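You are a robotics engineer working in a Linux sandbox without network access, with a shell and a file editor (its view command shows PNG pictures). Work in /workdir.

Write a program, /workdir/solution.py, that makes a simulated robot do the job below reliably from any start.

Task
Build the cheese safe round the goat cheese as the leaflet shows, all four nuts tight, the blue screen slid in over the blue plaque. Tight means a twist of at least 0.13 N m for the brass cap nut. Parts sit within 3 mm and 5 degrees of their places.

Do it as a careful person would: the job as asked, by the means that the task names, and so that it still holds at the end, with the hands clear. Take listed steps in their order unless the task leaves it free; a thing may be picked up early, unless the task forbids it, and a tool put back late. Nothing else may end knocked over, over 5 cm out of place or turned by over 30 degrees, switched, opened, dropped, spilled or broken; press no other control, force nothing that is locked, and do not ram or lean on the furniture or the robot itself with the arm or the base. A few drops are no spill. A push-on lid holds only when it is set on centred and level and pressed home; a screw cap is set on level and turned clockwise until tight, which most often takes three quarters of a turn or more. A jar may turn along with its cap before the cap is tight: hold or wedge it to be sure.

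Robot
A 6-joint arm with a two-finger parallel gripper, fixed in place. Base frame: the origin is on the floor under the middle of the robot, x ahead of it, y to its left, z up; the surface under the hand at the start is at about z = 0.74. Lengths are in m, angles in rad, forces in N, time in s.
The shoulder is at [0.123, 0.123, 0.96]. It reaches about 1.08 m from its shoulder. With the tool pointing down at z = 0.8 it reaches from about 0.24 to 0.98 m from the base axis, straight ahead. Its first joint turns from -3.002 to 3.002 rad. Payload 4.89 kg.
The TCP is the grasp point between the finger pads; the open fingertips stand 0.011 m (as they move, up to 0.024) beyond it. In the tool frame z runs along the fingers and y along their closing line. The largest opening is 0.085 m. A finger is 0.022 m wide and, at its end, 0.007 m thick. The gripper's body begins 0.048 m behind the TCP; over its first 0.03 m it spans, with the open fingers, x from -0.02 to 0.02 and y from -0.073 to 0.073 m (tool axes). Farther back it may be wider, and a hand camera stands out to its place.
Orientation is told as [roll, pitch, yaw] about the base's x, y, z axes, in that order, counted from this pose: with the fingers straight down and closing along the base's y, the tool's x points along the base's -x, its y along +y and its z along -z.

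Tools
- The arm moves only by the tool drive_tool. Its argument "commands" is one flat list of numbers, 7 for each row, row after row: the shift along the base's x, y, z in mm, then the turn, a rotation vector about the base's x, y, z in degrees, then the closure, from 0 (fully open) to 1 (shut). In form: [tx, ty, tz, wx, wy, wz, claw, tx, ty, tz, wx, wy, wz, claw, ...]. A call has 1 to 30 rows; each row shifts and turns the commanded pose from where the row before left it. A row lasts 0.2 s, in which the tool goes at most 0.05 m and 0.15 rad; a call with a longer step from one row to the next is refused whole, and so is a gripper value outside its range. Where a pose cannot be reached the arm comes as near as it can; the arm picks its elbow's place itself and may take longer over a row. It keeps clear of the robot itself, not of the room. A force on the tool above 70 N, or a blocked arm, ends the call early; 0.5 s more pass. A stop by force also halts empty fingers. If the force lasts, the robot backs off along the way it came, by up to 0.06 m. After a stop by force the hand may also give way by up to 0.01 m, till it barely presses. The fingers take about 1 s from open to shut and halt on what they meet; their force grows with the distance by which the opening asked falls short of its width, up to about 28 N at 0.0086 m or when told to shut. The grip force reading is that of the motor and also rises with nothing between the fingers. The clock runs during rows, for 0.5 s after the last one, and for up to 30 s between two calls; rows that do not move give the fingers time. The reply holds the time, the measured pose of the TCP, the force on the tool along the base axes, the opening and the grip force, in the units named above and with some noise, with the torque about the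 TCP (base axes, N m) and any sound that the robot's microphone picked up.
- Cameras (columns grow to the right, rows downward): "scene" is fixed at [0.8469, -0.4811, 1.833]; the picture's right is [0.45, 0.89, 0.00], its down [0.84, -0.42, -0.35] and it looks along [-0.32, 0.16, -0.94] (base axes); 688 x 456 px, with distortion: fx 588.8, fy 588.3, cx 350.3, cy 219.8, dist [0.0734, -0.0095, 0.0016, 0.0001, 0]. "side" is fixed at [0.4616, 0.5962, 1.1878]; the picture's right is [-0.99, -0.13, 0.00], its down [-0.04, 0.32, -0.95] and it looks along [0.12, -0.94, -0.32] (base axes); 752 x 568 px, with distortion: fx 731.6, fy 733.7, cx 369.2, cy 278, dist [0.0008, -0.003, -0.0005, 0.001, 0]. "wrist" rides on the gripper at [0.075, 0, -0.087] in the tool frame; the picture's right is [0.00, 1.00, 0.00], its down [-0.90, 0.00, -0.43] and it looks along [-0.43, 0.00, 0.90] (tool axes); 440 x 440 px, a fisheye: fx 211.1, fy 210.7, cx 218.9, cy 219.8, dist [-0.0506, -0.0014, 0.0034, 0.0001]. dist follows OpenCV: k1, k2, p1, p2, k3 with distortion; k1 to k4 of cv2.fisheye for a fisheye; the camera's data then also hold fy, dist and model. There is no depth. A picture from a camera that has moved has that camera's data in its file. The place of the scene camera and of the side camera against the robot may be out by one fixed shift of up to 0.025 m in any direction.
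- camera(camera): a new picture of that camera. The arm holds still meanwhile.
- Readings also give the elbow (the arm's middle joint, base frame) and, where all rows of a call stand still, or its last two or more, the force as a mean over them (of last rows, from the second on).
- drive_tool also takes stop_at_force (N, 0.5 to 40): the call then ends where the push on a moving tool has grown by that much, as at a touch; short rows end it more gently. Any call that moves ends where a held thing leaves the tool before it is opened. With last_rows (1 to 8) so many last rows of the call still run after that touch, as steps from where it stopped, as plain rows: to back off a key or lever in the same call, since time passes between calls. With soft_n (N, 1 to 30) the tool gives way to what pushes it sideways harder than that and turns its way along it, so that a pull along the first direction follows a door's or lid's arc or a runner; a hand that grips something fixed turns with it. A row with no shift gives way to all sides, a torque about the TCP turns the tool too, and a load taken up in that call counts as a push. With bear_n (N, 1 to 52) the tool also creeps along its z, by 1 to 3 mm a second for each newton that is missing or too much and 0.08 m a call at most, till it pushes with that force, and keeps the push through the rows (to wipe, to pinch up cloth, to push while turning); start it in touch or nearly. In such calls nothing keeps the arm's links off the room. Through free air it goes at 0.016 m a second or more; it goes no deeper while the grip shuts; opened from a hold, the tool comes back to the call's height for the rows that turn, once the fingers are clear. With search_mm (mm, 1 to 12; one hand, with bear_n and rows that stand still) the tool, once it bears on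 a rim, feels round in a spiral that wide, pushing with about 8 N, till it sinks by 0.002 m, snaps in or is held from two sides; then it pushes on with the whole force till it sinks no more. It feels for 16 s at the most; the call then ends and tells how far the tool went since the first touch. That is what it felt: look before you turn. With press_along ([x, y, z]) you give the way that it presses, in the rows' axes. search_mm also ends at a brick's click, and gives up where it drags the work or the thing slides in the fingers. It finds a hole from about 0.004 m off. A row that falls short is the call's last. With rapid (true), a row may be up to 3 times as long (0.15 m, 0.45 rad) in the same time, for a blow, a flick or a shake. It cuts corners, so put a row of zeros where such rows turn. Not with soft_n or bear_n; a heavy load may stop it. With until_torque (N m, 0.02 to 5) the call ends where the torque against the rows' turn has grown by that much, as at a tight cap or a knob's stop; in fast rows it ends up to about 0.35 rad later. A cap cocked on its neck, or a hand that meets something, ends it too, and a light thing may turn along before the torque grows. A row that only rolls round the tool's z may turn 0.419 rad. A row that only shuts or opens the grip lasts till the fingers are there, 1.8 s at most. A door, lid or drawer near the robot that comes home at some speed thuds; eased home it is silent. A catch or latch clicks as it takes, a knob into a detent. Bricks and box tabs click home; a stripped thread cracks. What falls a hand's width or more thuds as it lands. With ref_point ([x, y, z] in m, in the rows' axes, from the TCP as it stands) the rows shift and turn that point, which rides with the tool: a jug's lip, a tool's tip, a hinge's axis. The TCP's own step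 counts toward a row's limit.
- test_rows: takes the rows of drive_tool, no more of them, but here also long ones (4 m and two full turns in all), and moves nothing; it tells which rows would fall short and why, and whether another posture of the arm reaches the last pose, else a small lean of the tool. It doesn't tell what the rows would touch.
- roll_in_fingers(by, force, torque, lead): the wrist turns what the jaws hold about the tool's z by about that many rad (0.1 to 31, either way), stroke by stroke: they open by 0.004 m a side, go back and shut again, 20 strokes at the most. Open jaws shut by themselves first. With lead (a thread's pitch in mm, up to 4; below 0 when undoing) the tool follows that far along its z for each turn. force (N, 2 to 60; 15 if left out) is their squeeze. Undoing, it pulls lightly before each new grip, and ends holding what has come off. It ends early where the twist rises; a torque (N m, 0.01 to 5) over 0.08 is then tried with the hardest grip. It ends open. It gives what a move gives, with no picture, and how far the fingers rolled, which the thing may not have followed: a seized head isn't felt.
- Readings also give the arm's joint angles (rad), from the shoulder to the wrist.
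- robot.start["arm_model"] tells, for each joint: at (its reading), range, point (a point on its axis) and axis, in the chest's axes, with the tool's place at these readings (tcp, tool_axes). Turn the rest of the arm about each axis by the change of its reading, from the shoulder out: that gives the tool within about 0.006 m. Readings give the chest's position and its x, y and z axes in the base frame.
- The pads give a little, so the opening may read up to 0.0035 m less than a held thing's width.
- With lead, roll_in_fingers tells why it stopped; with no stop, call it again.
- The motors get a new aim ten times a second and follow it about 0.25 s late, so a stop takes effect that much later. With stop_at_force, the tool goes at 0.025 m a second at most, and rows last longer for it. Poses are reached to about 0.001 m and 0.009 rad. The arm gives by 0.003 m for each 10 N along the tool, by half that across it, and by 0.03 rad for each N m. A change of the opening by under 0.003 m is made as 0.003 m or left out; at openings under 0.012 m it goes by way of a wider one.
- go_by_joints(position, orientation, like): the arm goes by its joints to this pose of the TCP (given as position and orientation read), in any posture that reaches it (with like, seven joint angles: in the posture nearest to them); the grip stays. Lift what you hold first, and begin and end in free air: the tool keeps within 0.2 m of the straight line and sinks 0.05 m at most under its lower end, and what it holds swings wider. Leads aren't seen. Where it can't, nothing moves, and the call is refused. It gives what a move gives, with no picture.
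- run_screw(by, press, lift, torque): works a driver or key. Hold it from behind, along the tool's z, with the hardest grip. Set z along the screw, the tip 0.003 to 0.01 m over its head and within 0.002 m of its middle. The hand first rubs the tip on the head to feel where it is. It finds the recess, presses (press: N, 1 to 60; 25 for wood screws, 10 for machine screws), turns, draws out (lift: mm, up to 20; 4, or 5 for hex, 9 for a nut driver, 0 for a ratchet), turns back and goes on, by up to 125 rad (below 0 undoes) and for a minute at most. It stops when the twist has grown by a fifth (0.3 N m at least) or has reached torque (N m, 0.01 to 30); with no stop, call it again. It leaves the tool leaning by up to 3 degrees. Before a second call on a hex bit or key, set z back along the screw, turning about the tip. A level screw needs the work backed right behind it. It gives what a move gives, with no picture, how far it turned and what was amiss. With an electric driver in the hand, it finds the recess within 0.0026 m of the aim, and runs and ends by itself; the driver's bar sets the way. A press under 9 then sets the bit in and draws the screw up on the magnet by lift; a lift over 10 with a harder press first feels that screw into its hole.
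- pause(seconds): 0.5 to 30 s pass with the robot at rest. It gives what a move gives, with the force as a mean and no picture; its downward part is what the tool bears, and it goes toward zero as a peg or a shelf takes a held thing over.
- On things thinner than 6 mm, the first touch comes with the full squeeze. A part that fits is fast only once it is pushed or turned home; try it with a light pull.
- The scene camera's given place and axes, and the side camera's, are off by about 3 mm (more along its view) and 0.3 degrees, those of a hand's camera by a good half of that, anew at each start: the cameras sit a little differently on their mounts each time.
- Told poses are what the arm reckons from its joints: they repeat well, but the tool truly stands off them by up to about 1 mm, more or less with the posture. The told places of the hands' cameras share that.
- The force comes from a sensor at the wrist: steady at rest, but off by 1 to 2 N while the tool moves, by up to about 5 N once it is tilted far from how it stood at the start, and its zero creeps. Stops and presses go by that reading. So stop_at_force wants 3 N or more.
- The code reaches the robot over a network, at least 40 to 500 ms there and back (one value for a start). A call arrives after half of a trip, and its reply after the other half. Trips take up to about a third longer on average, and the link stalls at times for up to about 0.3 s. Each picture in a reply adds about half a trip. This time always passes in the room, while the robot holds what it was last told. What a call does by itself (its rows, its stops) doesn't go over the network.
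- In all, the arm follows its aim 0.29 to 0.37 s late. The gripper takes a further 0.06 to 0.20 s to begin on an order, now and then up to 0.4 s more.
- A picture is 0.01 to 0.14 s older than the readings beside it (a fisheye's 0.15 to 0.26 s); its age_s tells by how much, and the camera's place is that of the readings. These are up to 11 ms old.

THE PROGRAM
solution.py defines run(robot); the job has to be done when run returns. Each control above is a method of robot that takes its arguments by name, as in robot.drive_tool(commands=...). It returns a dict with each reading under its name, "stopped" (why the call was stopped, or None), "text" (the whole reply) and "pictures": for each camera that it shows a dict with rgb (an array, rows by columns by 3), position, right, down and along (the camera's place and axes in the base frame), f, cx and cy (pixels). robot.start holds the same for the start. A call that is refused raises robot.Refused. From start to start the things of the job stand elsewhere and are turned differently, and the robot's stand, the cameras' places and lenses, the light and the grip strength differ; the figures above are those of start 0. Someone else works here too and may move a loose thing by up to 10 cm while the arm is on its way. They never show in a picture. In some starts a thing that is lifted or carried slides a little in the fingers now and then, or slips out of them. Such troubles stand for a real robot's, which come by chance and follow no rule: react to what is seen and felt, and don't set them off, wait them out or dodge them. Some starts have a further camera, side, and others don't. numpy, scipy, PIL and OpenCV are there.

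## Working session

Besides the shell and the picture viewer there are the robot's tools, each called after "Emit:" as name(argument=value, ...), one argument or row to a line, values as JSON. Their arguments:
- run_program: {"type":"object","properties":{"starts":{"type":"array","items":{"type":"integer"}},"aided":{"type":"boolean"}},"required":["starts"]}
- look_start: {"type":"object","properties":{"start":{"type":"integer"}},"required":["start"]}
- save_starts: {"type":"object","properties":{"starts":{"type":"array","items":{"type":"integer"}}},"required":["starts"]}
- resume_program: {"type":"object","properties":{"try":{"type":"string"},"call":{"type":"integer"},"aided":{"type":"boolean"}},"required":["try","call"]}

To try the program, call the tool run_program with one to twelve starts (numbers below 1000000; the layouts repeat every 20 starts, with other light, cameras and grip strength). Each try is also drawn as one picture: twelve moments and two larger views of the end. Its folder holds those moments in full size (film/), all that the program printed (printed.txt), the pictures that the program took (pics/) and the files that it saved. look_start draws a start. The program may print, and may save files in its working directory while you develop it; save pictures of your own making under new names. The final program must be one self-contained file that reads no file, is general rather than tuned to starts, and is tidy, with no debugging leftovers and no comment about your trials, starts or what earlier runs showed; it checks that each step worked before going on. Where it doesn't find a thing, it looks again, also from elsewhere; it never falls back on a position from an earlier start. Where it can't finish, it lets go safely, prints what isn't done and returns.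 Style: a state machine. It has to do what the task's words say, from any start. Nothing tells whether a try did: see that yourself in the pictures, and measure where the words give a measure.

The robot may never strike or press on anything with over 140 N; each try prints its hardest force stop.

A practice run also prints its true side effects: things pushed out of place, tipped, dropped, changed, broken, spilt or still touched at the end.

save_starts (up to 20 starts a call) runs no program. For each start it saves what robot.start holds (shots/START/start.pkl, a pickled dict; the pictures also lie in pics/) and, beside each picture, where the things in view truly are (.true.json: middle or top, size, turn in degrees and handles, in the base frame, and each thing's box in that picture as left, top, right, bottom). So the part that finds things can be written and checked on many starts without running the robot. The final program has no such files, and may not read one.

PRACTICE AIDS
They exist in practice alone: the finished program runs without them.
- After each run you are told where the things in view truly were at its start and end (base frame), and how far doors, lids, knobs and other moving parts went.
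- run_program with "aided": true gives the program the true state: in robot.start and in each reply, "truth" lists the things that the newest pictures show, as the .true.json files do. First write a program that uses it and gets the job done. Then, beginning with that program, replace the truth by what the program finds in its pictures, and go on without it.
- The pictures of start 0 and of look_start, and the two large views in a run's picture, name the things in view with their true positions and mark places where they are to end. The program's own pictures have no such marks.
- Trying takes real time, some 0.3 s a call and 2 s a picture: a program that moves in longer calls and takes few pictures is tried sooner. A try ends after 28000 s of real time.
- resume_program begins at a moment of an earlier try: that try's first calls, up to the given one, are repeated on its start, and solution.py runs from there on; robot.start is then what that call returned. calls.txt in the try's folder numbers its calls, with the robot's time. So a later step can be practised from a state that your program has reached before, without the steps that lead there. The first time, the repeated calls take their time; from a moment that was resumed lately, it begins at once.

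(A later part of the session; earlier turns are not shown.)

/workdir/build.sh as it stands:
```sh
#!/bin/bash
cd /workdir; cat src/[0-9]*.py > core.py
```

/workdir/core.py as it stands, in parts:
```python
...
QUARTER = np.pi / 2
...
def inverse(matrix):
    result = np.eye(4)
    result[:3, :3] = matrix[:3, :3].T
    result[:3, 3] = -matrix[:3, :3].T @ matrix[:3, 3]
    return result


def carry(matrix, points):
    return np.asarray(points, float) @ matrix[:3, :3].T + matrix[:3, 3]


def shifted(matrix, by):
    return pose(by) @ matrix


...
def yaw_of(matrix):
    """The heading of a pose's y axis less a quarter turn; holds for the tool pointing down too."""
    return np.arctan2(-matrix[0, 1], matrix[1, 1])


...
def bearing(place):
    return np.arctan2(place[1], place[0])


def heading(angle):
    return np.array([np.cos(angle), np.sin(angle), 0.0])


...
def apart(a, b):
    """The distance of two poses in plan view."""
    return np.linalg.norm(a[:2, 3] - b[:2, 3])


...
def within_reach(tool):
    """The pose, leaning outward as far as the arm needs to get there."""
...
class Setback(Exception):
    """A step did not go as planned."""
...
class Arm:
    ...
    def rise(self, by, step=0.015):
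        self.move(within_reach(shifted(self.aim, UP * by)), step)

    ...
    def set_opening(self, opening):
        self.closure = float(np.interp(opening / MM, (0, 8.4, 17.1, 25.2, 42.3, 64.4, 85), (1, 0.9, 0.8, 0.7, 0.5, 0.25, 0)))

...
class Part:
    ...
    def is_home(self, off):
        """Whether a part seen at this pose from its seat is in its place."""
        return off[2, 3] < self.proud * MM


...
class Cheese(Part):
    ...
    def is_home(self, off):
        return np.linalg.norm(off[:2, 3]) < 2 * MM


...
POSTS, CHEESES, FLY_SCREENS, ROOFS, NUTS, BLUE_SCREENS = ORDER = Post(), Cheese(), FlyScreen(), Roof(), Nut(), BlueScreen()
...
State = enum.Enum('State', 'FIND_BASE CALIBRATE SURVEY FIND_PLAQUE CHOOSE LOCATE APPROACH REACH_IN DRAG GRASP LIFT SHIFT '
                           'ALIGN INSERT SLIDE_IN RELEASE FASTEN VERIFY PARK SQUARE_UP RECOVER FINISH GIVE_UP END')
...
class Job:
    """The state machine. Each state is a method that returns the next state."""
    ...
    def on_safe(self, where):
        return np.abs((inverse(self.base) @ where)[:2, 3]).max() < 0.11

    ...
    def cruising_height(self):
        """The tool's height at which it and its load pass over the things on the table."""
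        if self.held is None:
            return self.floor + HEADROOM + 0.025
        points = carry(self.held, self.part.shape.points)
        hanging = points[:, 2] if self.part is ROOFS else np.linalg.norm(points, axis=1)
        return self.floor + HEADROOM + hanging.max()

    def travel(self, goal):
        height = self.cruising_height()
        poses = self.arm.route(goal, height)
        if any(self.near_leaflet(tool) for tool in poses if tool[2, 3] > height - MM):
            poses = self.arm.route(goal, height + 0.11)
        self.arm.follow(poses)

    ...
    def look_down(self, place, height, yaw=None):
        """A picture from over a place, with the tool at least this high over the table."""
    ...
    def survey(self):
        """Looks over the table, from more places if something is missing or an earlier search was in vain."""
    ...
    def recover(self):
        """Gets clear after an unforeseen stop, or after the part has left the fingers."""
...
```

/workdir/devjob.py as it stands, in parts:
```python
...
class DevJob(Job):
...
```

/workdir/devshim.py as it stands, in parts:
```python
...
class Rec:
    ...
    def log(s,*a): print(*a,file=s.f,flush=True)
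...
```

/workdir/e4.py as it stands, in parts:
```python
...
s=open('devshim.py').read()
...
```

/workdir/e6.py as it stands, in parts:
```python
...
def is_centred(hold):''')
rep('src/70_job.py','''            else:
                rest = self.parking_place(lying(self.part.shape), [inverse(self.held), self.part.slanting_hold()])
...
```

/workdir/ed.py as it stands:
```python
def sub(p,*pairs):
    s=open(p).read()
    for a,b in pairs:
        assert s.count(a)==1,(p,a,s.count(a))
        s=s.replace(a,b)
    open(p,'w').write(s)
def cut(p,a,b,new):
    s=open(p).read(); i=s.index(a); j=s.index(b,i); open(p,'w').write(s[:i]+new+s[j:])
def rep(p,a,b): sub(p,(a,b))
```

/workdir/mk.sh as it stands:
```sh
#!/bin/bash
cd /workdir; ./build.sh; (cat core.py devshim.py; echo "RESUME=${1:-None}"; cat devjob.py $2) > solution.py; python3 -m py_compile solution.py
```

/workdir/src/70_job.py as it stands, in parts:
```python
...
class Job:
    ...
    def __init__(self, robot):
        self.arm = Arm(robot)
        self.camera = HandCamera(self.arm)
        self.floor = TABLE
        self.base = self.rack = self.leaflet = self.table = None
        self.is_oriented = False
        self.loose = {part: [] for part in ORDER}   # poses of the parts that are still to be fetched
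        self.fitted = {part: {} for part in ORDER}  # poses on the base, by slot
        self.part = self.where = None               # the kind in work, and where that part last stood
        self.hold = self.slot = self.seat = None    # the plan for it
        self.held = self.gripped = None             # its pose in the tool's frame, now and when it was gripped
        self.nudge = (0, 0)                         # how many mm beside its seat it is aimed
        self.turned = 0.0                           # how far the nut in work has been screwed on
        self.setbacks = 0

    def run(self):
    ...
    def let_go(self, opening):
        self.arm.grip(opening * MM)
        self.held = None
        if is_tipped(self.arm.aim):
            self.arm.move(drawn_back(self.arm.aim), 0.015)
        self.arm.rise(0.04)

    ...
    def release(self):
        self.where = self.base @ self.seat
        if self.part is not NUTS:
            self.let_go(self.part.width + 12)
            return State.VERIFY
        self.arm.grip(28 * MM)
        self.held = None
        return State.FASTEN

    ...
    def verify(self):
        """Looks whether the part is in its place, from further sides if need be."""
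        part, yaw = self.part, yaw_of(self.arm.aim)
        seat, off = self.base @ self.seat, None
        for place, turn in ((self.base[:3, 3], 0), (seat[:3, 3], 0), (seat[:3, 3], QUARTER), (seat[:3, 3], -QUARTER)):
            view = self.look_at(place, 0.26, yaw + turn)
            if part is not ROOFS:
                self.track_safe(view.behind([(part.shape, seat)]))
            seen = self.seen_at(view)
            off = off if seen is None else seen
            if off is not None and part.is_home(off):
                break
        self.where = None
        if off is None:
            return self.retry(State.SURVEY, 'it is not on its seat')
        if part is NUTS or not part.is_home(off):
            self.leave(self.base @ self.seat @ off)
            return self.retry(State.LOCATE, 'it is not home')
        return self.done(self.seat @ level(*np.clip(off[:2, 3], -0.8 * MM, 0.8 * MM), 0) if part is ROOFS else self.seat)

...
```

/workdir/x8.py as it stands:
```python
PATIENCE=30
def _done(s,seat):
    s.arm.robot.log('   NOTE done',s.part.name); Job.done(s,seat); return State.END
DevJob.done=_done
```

```bash
cd /workdir; for d in $(ls runs | grep '^051'); do echo "$d"; grep -B2 -A1 "injected" runs/$d/log.txt | cut -c1-170; done 2>&1 | head -60
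```

```text
051_start401
  #107 drive 18 z 1050.8 F [0.2, 0.2, 0.5] w 40.0 0.1 heard: thud
  #108 pause  1 z 1050.8 F [0.38, 0.32, 0.66] w 40.0 0.0 
   RETRY post ALIGN -> RECOVER #108 injected drop
   DROP post from [ 413.83 -517.36  196.12] origin [ 527.22 -426.9 ] base [ 348.85 -440.95] t 7.5
051_start402
  #54 drive 14 z 1049.7 F [-0.2, 0.1, 0.3] w 40.3 0.1 heard: thud
  #55 pause  1 z 1049.8 F [-0.01, 0.31, 0.2] w 40.3 0.0 
   RETRY post ALIGN -> RECOVER #55 injected drop
   DROP post from [ 461.67 -241.36  195.94] origin [ 618.46 -213.2 ] base [ 448.15 -315.11] t 8.0
051_start403
  #86 drive 23 z 1050.1 F [0.3, -0.5, -0.3] w 40.5 0.1 heard: thud
  #87 pause  1 z 1050.1 F [0.25, -0.34, -0.37] w 40.5 0.0 
   RETRY post ALIGN -> RECOVER #87 injected drop
   DROP post from [511.66 -59.54 195.79] origin [696.22 371.42] base [480.38  -3.62] t 9.2
051_start404
  #101 drive 18 z 1050.9 F [1.2, -0.9, -1.2] w 40.3 0.0 heard: thud
  #102 pause  1 z 1050.7 F [1.39, -1.13, -0.76] w 40.3 0.0 
   RETRY post ALIGN -> RECOVER #102 injected drop
   DROP post from [ 371.2  -387.24  196.51] origin [ 709.48 -385.74] base [ 427.02 -360.42] t 7.5
051_start405
  #116 drive 14 z 1050.1 F [0.8, -0.2, 0.4] w 40.4 0.2 heard: thud
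  #117 pause  1 z 1050.4 F [0.9, -0.04, 0.29] w 40.4 0.1 
   RETRY post ALIGN -> RECOVER #117 injected drop
   DROP post from [ 558.79 -325.64  195.44] origin [ 669.18 -499.15] base [ 506.81 -387.21] t 6.4
051_start406
  #80 drive 20 z 1050.4 F [0.2, 0.8, -0.2] w 40.5 0.0 heard: thud
  #81 pause  1 z 1050.5 F [0.3, 0.54, 0.02] w 40.5 0.0 
   RETRY post ALIGN -> RECOVER #81 injected drop
   DROP post from [ 304.79 -474.54  195.98] origin [ 644.11 -331.75] base [ 336.87 -399.48] t 7.9
051_start407
  #52 drive 14 z 1050.5 F [-0.2, -0.5, 0.0] w 40.3 0.1 heard: thud
  #53 pause  1 z 1050.5 F [-0.05, -0.43, -0.08] w 40.3 0.0 
   RETRY post ALIGN -> RECOVER #53 injected drop
   DROP post from [ 462.69 -439.84  195.92] origin [ 608.24 -300.37] base [ 491.25 -485.89] t 6.9
051_start408
  #52 drive 14 z 1051.0 F [-0.2, 0.3, 0.6] w 40.4 0.0 heard: thud
  #53 pause  1 z 1051.3 F [0.11, 0.2, 0.43] w 40.4 0.1 
   RETRY post ALIGN -> RECOVER #53 injected drop
   DROP post from [436.23  73.39 196.67] origin [611.12 185.13] base [431.95 106.52] t 7.4
051_start409
  #117 drive 13 z 1049.7 F [0.4, -0.1, 0.3] w 40.3 0.1 heard: thud
  #118 pause  1 z 1049.7 F [0.49, -0.2, 0.24] w 40.3 0.1 
   RETRY post ALIGN -> RECOVER #118 injected drop
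   DROP post from [ 513.37 -427.61  195.66] origin [ 615.5 -500.8] base [ 509.49 -374.01] t 7.1
051_start410
  #37 drive 16 z 1051.2 F [0.0, 0.3, 0.4] w 40.4 0.0 heard: thud
  #38 pause  1 z 1051.3 F [0.13, 0.27, 0.36] w 40.4 0.1 
   RETRY post ALIGN -> RECOVER #38 injected drop
   DROP post from [357.32 256.28 197.43] origin [519.38 417.17] base [423.76 178.74] t 7.5
051_start411
  #99 drive 22 z 1050.3 F [-0.1, -0.4, -0.4] w 40.1 0.0 heard: thud
  #100 pause  1 z 1050.1 F [-0.07, -0.22, -0.5] w 40.1 0.0 
   RETRY post ALIGN -> RECOVER #100 injected drop
   DROP post from [ 579.33 -321.73  196.15] origin [ 755.26 -203.69] base [ 521.12 -340.24] t 8.9
051_start412
  #39 drive 17 z 1049.6 F [0.4, 0.2, 0.5] w 40.3 0.1 heard: thud
  #40 pause  1 z 1049.6 F [0.31, 0.11, 0.38] w 40.3 0.0 
   RETRY post ALIGN -> RECOVER #40 injected drop
   DROP post from [ 298.72 -501.52  196.3 ] origin [ 449.04 -262.83] base [ 411.33 -505.65] t 7.4
```

```bash
cd /workdir && cat > x9.py <<'EOF'
PATIENCE=70
def _travel(s,goal):
    R=s.arm.robot
    if not hasattr(s,'nth') and s.base is not None and s.is_oriented:
        s.seed=int(abs(s.base[0,3])*1e6)%100000; s.nth=1+s.seed%2; s.drops=0
    if s.cur=='ALIGN' and s.part is POSTS and len(s.fitted[POSTS])==s.nth:
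        s.drops+=1; rng=np.random.default_rng(s.seed+s.drops)
        far=goal.copy(); far[:2,3]=carry(s.base,np.r_[rng.uniform(-0.1,0.1,2),0])[:2]; far[2,3]=s.cruising_height()
        d=heading(rng.uniform(0,6.28))*rng.uniform(0.005,0.035)
        Job.travel(s,shifted(far,-3*d))
        poses=[within_reach(shifted(far,k*d)) for k in range(-2,4)]
        rows=np.reshape(s.arm.rows(poses),(-1,7)); s.arm.set_opening(0.04); rows[3:,6]=s.arm.closure
        s.arm.reading=R.drive_tool(commands=rows.ravel().tolist()); s.arm.aim=s.arm.told; R.pause(seconds=1)
        s.dropped=True
        raise Setback('injected drop')
    Job.travel(s,goal)
DevJob.travel=_travel
def _recover(s):
    r=Job.recover(s)
    if getattr(s,'dropped',False):
        s.dropped=False
        R=s.arm.robot; R.tag='DATA%d'%s.drops; c=s.base[:3,3]
        for k in range(4):
            side=yaw_of(s.base)+k*QUARTER+0.3
            s.look_down(c+0.08*heading(side),0.25,bearing(c))
        R.log('   NOTE posts',[(np.round(carry(inverse(s.base),x['centre'])*1000).tolist(),x['tilt']) for x in R.truth if x['name']=='grooved post' and (x['tilt']>2 or np.abs(carry(inverse(s.base),x['centre'])[:2]).max()<0.11 and np.abs(np.abs(carry(inverse(s.base),x['centre'])[:2])-0.08).max()>0.004)])
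        s.loose[POSTS]=s.loose[POSTS][1:] if s.loose[POSTS] and s.on_safe(s.loose[POSTS][0]) else s.loose[POSTS]
        s.loose[POSTS]=[w for w in s.loose[POSTS] if any(x['name']=='grooved post' and x['tilt']<2 and np.linalg.norm(x['centre'][:2]-w[:2,3])<0.01 for x in R.truth) or apart(w,s.base)>0.22]
        return State.END if s.drops+s.nth>=4 or not s.loose[POSTS] else State.CHOOSE
    return r
DevJob.recover=_recover
def _survey(s):
    return State.END if getattr(s,'drops',0) else Job.survey(s)
DevJob.survey=_survey
EOF
./mk.sh None x9.py
```

```text
(no output)
```

Emit:
run_program(
  starts=[413,414],
  aided=true,
)

```text
start 413: the program ran to its end; ended at 354 s after 161 calls; force stops 0; side effects: none; picture: runs/052_start413/film.png
truly, at the start (base frame, m): cheese safe base middle [0.403, -0.348, 0.817], turned -38.0 degrees; grooved post middle [0.634, -0.33, 0.802], turned -53.0 degrees; grooved post middle [0.715, -0.318, 0.802], turned -23.0 degrees; grooved post middle [0.541, -0.42, 0.802], turned 43.0 degrees; grooved post middle [0.611, -0.411, 0.802], turned -87.0 degrees; fly screen middle [0.677, -0.102, 0.805], turned -72.0 degrees; fly screen middle [0.713, -0.09, 0.805], turned -72.0 degrees; fly screen middle [0.749, -0.078, 0.805], turned -72.0 degrees; blue sliding screen middle [0.786, -0.066, 0.824], turned -72.0 degrees; slotted roof board middle [0.199, -0.557, 0.758], turned -133.0 degrees; dry goat cheese middle [0.118, -0.73, 0.756], turned 148.0 degrees; brass cap nut middle [0.409, -0.578, 0.751], turned -74.0 degrees; brass cap nut middle [0.599, -0.469, 0.751], turned 24.0 degrees; brass cap nut middle [0.447, -0.674, 0.751], turned 17.0 degrees; brass cap nut middle [0.261, -0.73, 0.751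], turned -76.0 degrees
truly, at the end (base frame, m): cheese safe base middle [0.403, -0.348, 0.817], turned -38.0 degrees; grooved post middle [0.459, -0.383, 0.82], turned -32.0 degrees; grooved post middle [0.292, -0.361, 0.82], turned -34.0 degrees; grooved post middle [0.541, -0.42, 0.802], turned 43.0 degrees; grooved post middle [0.151, -0.399, 0.758], turned 135.0 degrees; fly screen middle [0.677, -0.102, 0.805], turned -72.0 degrees; fly screen middle [0.713, -0.09, 0.805], turned -72.0 degrees; fly screen middle [0.749, -0.078, 0.805], turned -72.0 degrees; blue sliding screen middle [0.786, -0.066, 0.824], turned -72.0 degrees; slotted roof board middle [0.199, -0.557, 0.758], turned -133.0 degrees; dry goat cheese middle [0.118, -0.73, 0.756], turned 148.0 degrees; brass cap nut middle [0.409, -0.578, 0.751], turned -74.0 degrees; brass cap nut middle [0.599, -0.469, 0.751], turned 24.0 degrees; brass cap nut middle [0.447, -0.674, 0.751], turned 17.0 degrees; brass cap nut middle [0.261, -0.73, 0.751], turned -76.0 degrees; leaflet middle [0.637, -0.696, 0.873], turned -132.0 degrees

start 414: the program ran to its end; ended at 243 s after 126 calls; force stops 0; side effects: none; picture: runs/052_start414/film.png
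truly, at the start (base frame, m): cheese safe base middle [0.411, -0.494, 0.817], turned -142.0 degrees; grooved post middle [0.518, -0.273, 0.802], turned 48.0 degrees; grooved post middle [0.575, -0.411, 0.802], turned 21.0 degrees; grooved post middle [0.797, -0.389, 0.802], turned 96.0 degrees; grooved post middle [0.726, -0.418, 0.802], turned -142.0 degrees; fly screen middle [0.625, -0.195, 0.805], turned -66.0 degrees; fly screen middle [0.66, -0.179, 0.805], turned -66.0 degrees; fly screen middle [0.695, -0.164, 0.805], turned -66.0 degrees; blue sliding screen middle [0.729, -0.148, 0.824], turned -66.0 degrees; slotted roof board middle [0.18, -0.628, 0.758], turned -130.0 degrees; dry goat cheese middle [0.061, -0.766, 0.756], turned -91.0 degrees; brass cap nut middle [0.452, -0.677, 0.751], turned -53.0 degrees; brass cap nut middle [0.335, -0.672, 0.751], turned 96.0 degrees; brass cap nut middle [0.185, -0.898, 0.751], turned -170.0 degrees; brass cap nut middle [0.333, -0.73, 0.751], turned 128.0 degrees; screen holder middle [0.677, -0.171, 0.756], turned -156.0 degrees
truly, at the end (base frame, m): cheese safe base middle [0.411, -0.494, 0.817], turned -142.0 degrees; grooved post middle [0.398, -0.606, 0.816], turned 38.0 degrees; grooved post middle [0.299, -0.48, 0.816], turned -52.0 degrees; grooved post middle [0.422, -0.513, 0.773], turned 83.0 degrees; grooved post middle [0.313, -0.421, 0.77], turned -52.0 degrees; fly screen middle [0.625, -0.195, 0.805], turned -66.0 degrees; fly screen middle [0.66, -0.179, 0.805], turned -66.0 degrees; fly screen middle [0.695, -0.164, 0.805], turned -66.0 degrees; blue sliding screen middle [0.729, -0.148, 0.824], turned -66.0 degrees; slotted roof board middle [0.18, -0.628, 0.758], turned -130.0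 degrees; dry goat cheese middle [0.061, -0.766, 0.756], turned -91.0 degrees; brass cap nut middle [0.452, -0.677, 0.751], turned -53.0 degrees; brass cap nut middle [0.335, -0.672, 0.751], turned 96.0 degrees; brass cap nut middle [0.185, -0.898, 0.751], turned -170.0 degrees; brass cap nut middle [0.333, -0.73, 0.751], turned 128.0 degrees; leaflet middle [0.563, -0.771, 0.873], turned -139.0 degrees
```

```bash
cd /workdir; for d in $(ls runs | grep '^052'); do echo "$d "; grep "NOTE posts\|RETRY" runs/$d/log.txt; done
```

```text
052_start413 
   RETRY post SLIDE_IN -> RECOVER #44 stopped in row 4: the held thing left the tool; the commanded pose is now the measured one
   RETRY post ALIGN -> RECOVER #61 stopped in row 5: the held thing left the tool; the commanded pose is now the measured one
   RETRY post LIFT -> PARK #75 it has to be gripped anew
   RETRY post PARK -> RECOVER #76 stopped in row 7: the held thing left the tool; the commanded pose is now the measured one
   RETRY post LIFT -> PARK #90 it has to be gripped anew
   RETRY post LIFT -> PARK #105 it has to be gripped anew
   RETRY post ALIGN -> RECOVER #123 injected drop
   NOTE posts [([66.0, 7.0, 81.0], 180)]
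   RETRY post ALIGN -> RECOVER #148 injected drop
   NOTE posts [([66.0, 6.0, 81.0], 180), ([-165.0, -197.0, 19.0], 83)]
052_start414 
   RETRY post ALIGN -> RECOVER #88 injected drop
   NOTE posts [([32.0, -119.0, 31.0], 102)]
   RETRY post ALIGN -> RECOVER #113 injected drop
   NOTE posts [([3.0, 21.0, 34.0], 90), ([32.0, -119.0, 31.0], 102)]
```

```bash
cd /workdir; sed -n '/SLIDE_IN:post call 4/,/call 6[0-9]/p' runs/052_start413/log.txt | cut -c1-170 | head -40; grep -h "seen post" runs/0[2-5]*/log.txt | sed 's/[][()|]/ /g' | awk '{print $10, $NF}' | awk '{printf "%d %d\n", ($2>2.5?4:0), $1+0.5}' | sort | uniq -c
```

```text
== SLIDE_IN:post call 42 t 98
  #43 drive 22 3.5 z 992.2 F [-0.2, 0.6, 0.7] w 30.1 27.9 
  #44 drive 30 3.5 z 982.9 F [-0.5, -0.2, 0.8] w 0.0 19.9 heard: thud | stopped in row 4: the held thing left the tool; the commanded pose is now the measured one
   RETRY post SLIDE_IN -> RECOVER #44 stopped in row 4: the held thing left the tool; the commanded pose is now the measured one
   DROP post from [ 290.88 -360.43  126.58] origin [ 715.68 -316.59] base [ 402.56 -347.26] t 29.4
   NOW [([0.292, -0.361, 0.82], 1)]
== RECOVER:post call 45 t 105
  #46 drive 3 z 982.8 F [-0.3, 0.44, 1.17] w 42.5 0.0 
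  #47 drive 7 z 1023.0 F [-0.8, 0.7, 0.5] w 42.5 0.1 
  #48 drive 9 z 1058.5 F [-0.2, 0.7, 0.4] w 42.5 0.1 
   track #49 0.93 [0.46 0.63 0.  ] true-est [-0.3  -0.94]
== VERIFY:post call 49 t 113
  #50 drive 6 z 999.6 F [-0.8, 0.5, 1.2] w 42.5 0.0 
   track #51 0.92 [0.24 0.03 0.  ] true-est [-0.51 -0.82]
   seen post #51 [0.87, 0.82, 0.83, 0.45] (-0.2 0.1 1.0 | -0 -0 4) true [ 1.25 -0.15  4.73]
== CHOOSE:post call 51 t 116
== LOCATE:post call 51 t 116
  #52 drive 10 z 964.4 F [-0.8, 0.2, 0.8] w 42.5 0.1 
== APPROACH:post call 53 t 120
  #54 drive 13 z 906.9 F [0.3, 1.3, 1.2] w 48.4 0.1 
  #56 drive 11 6 z 853.8 F [-0.3, 0.5, 0.8] w 48.4 0.3 
== GRASP:post call 56 t 128
  #57 drive 3 z 853.9 F [-0.31, 0.34, 0.8] w 30.1 28.0 
== LIFT:post call 58 t 130
  #59 drive 7 z 889.2 F [-0.1, 0.8, -0.9] w 30.1 27.5 
== ALIGN:post call 60 t 133
      4 0 -1
    164 0 0
     81 0 1
     19 0 2
      1 0 4
      1 4 1
      1 4 6
```

```bash
cd /workdir && cat > e7.py <<'EOF'
from ed import *
p='src/70_job.py'
rep(p,'''        self.turned = 0.0                           # how far the nut in work has been screwed on
''','''        self.turned = 0.0                           # how far the nut in work has been screwed on
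        self.is_felt_home = False                   # whether it was let go only once it was felt to be on its seat
''')
rep(p,'''        self.turned = 0.0
        self.arm.rise(0.035, 0.012)''','''        self.turned, self.is_felt_home = 0.0, False
        self.arm.rise(0.035, 0.012)''')
rep(p,'''        if self.part is not NUTS:
            self.let_go(self.part.width + 12)
            return State.VERIFY
''','''        if self.part is not NUTS:
            self.let_go(self.part.width + 12)
            self.is_felt_home = True
            return State.VERIFY
''')
rep(p,'''        """Looks whether the part is in its place, from further sides if need be."""''','''        """Looks whether the part is in its place, from further sides if need be. A look alone does not do for a post or a nut."""''')
rep(p,'''        if part is NUTS or not part.is_home(off):''','''        if not part.is_home(off) or part in (POSTS, NUTS) and not self.is_felt_home:''')
EOF
python3 e7.py; ./mk.sh "('052_start413',49)" x8.py
```

```text
(no output)
```

Emit:
resume_program(
  try="052_start413",
  call=49,
  aided=true,
)

```text
start 413: the program ran to its end; ended at 283 s after 73 calls; force stops 0; side effects: none; picture: runs/053_start413/film.png
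truly, at the start (base frame, m): cheese safe base middle [0.403, -0.348, 0.817], turned -38.0 degrees; grooved post middle [0.634, -0.33, 0.802], turned -53.0 degrees; grooved post middle [0.715, -0.318, 0.802], turned -23.0 degrees; grooved post middle [0.541, -0.42, 0.802], turned 43.0 degrees; grooved post middle [0.611, -0.411, 0.802], turned -87.0 degrees; fly screen middle [0.677, -0.102, 0.805], turned -72.0 degrees; fly screen middle [0.713, -0.09, 0.805], turned -72.0 degrees; fly screen middle [0.749, -0.078, 0.805], turned -72.0 degrees; blue sliding screen middle [0.786, -0.066, 0.824], turned -72.0 degrees; slotted roof board middle [0.199, -0.557, 0.758], turned -133.0 degrees; dry goat cheese middle [0.118, -0.73, 0.756], turned 148.0 degrees; brass cap nut middle [0.409, -0.578, 0.751], turned -74.0 degrees; brass cap nut middle [0.599, -0.469, 0.751], turned 24.0 degrees; brass cap nut middle [0.447, -0.674, 0.751], turned 17.0 degrees; brass cap nut middle [0.261, -0.73, 0.751], turned -76.0 degrees
truly, at the end (base frame, m): cheese safe base middle [0.404, -0.347, 0.817], turned -39.0 degrees; grooved post middle [0.634, -0.33, 0.802], turned -53.0 degrees; grooved post middle [0.291, -0.36, 0.816], turned -39.0 degrees; grooved post middle [0.541, -0.42, 0.802], turned 43.0 degrees; grooved post middle [0.611, -0.411, 0.802], turned -87.0 degrees; fly screen middle [0.677, -0.102, 0.805], turned -72.0 degrees; fly screen middle [0.713, -0.09, 0.805], turned -72.0 degrees; fly screen middle [0.749, -0.078, 0.805], turned -72.0 degrees; blue sliding screen middle [0.786, -0.066, 0.824], turned -72.0 degrees; slotted roof board middle [0.199, -0.557, 0.758], turned -133.0 degrees; dry goat cheese middle [0.118, -0.73, 0.756], turned 148.0 degrees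; brass cap nut middle [0.409, -0.578, 0.751], turned -74.0 degrees; brass cap nut middle [0.599, -0.469, 0.751], turned 24.0 degrees; brass cap nut middle [0.447, -0.674, 0.751], turned 17.0 degrees; brass cap nut middle [0.261, -0.73, 0.751], turned -76.0 degrees; leaflet middle [0.637, -0.696, 0.873], turned -132.0 degrees
```

```bash
cd /workdir && cat runs/$(ls runs | tail -1)/log.txt | grep -v "drive 2 " | cut -c1-170 | head -60; ./mk.sh None x9.py
```

```text
== VERIFY:post call 49 t 114
  #50 drive 6 z 999.6 F [-0.8, 0.5, 1.2] w 42.5 0.1 
   track #51 0.97 [0.14 0.18 0.  ] true-est [-0.53 -0.99]
   seen post #51 [0.87, 0.82, 0.79, 0.45] (-0.1 0.1 0.8 | -0 -0 3) true [ 1.35 -0.3   4.73]
   RETRY post VERIFY -> LOCATE #51 it is not home
== LOCATE:post call 51 t 116
  #52 drive 11 z 964.5 F [0.0, 0.3, 0.7] w 42.5 0.1 
== APPROACH:post call 53 t 120
  #54 drive 7 z 922.5 F [-0.1, 0.8, 1.0] w 48.4 0.2 
  #56 drive 11 6 z 870.8 F [0.2, 1.0, 0.5] w 48.4 0.0 
== GRASP:post call 56 t 127
  #57 drive 3 z 871.0 F [0.38, 0.95, 0.72] w 30.1 28.1 
== LIFT:post call 58 t 129
  #59 drive 7 z 905.3 F [-0.5, 0.9, -0.1] w 30.1 27.6 
== ALIGN:post call 60 t 132
  #61 drive 9 z 1017.7 F [0.0, 0.2, 0.0] w 0.0 19.4 stopped in row 5: the held thing left the tool; the commanded pose is now the measured one
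   RETRY post ALIGN -> RECOVER #61 stopped in row 5: the held thing left the tool; the commanded pose is now the measured one
   DROP post from [ 292.61 -360.01  163.77] origin [ 292.94 -359.87] base [ 403.53 -347.01] t 6.1
   NOW [([0.291, -0.36, 0.82], 1)]
== RECOVER:post call 62 t 135
  #63 drive 3 z 1017.8 F [-0.01, 0.15, -0.16] w 41.9 0.0 
  #64 drive 7 z 1057.9 F [0.3, 0.2, 0.6] w 41.9 0.0 
  #65 drive 10 z 1059.1 F [-0.8, 1.0, 0.5] w 41.9 0.1 
   track #66 0.91 [0.14 0.07 0.  ] true-est [-0.68 -0.96]
== VERIFY:post call 66 t 144
  #67 drive 6 z 998.8 F [-0.6, 0.0, 0.7] w 41.9 0.1 
   track #68 0.97 [-0.13 -0.13  0.  ] true-est [-0.5  -0.94]
   seen post #68 [0.92, 0.93, 0.93, 0.44] (0.2 0.3 2.6 | -0 0 -3) true [-0.34  0.19  4.73]
   RETRY post VERIFY -> LOCATE #68 it is not home
== LOCATE:post call 68 t 146
  #69 drive 12 z 964.0 F [-0.1, 0.6, 0.7] w 41.9 0.0 
== APPROACH:post call 70 t 151
  #71 drive 7 z 924.1 F [0.3, 0.7, 1.0] w 48.1 0.0 
  #73 drive 11 6 z 871.1 F [-0.9, 1.0, 1.1] w 48.1 0.0 
== GRASP:post call 73 t 158
  #74 drive 3 z 871.2 F [-1.11, 0.72, 1.57] w 30.1 28.0 
== LIFT:post call 75 t 160
  #76 drive 7 z 906.4 F [-0.6, 0.0, 0.9] w 4.3 16.3 stopped in row 7: the held thing left the tool; the commanded pose is now the measured one
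   RETRY post LIFT -> RECOVER #76 stopped in row 7: the held thing left the tool; the commanded pose is now the measured one
   DROP post from [ 292.5  -360.31   52.36] origin [ 292.37 -360.25] base [ 403.5  -347.06] t 2.8
   NOW [([0.291, -0.36, 0.82], 1)]
== RECOVER:post call 77 t 162
  #78 drive 3 z 906.4 F [0.08, 0.84, 0.59] w 41.9 0.0 
  #79 drive 7 z 946.3 F [-0.2, 1.0, 0.6] w 41.9 0.0 
  #80 drive 10 z 1059.1 F [-0.7, 1.1, 0.3] w 41.9 0.0 
   track #81 0.93 [-0.43  0.21  0.  ] true-est [ 0.71 -0.37]
== VERIFY:post call 81 t 171
  #82 drive 6 z 998.9 F [-0.1, 0.0, 0.7] w 41.9 0.0 
   track #83 0.95 [0.51 0.37 0.  ] true-est [ 0.08 -0.35]
   seen post #83 [0.9, 0.9, 0.61, 0.59] (0.3 -0.2 2.8 | 0 0 -3) true [ 0.14 -0.94  4.73]
   RETRY post VERIFY -> LOCATE #83 it is not home
== LOCATE:post call 83 t 174
  #84 drive 7 z 964.7 F [0.0, 1.5, 1.3] w 41.9 0.0 
== APPROACH:post call 85 t 177
  #86 drive 7 z 923.5 F [-0.1, 0.5, 1.3] w 48.1 0.0 
  #88 drive 11 6 z 871.3 F [0.0, 0.8, 1.5] w 48.1 0.0 
== GRASP:post call 88 t 184
  #89 drive 3 z 871.2 F [-0.54, 0.26, 1.42] w 30.1 28.2 
== LIFT:post call 90 t 186
  #91 drive 7 z 906.2 F [-0.3, 0.3, -0.4] w 30.1 27.8 
```

```bash
cd /workdir && python3 - <<'EOF'
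from ed import *
p='src/70_job.py'
rep(p,"        self.turned, self.is_felt_home = 0.0, False\n","        self.turned = 0.0\n")
rep(p,'''        self.seat = None
        if self.where is None:
''','''        self.seat, self.is_felt_home = None, False
        if self.where is None:
''')
EOF
./mk.sh None x9.py
```

```text
(no output)
```

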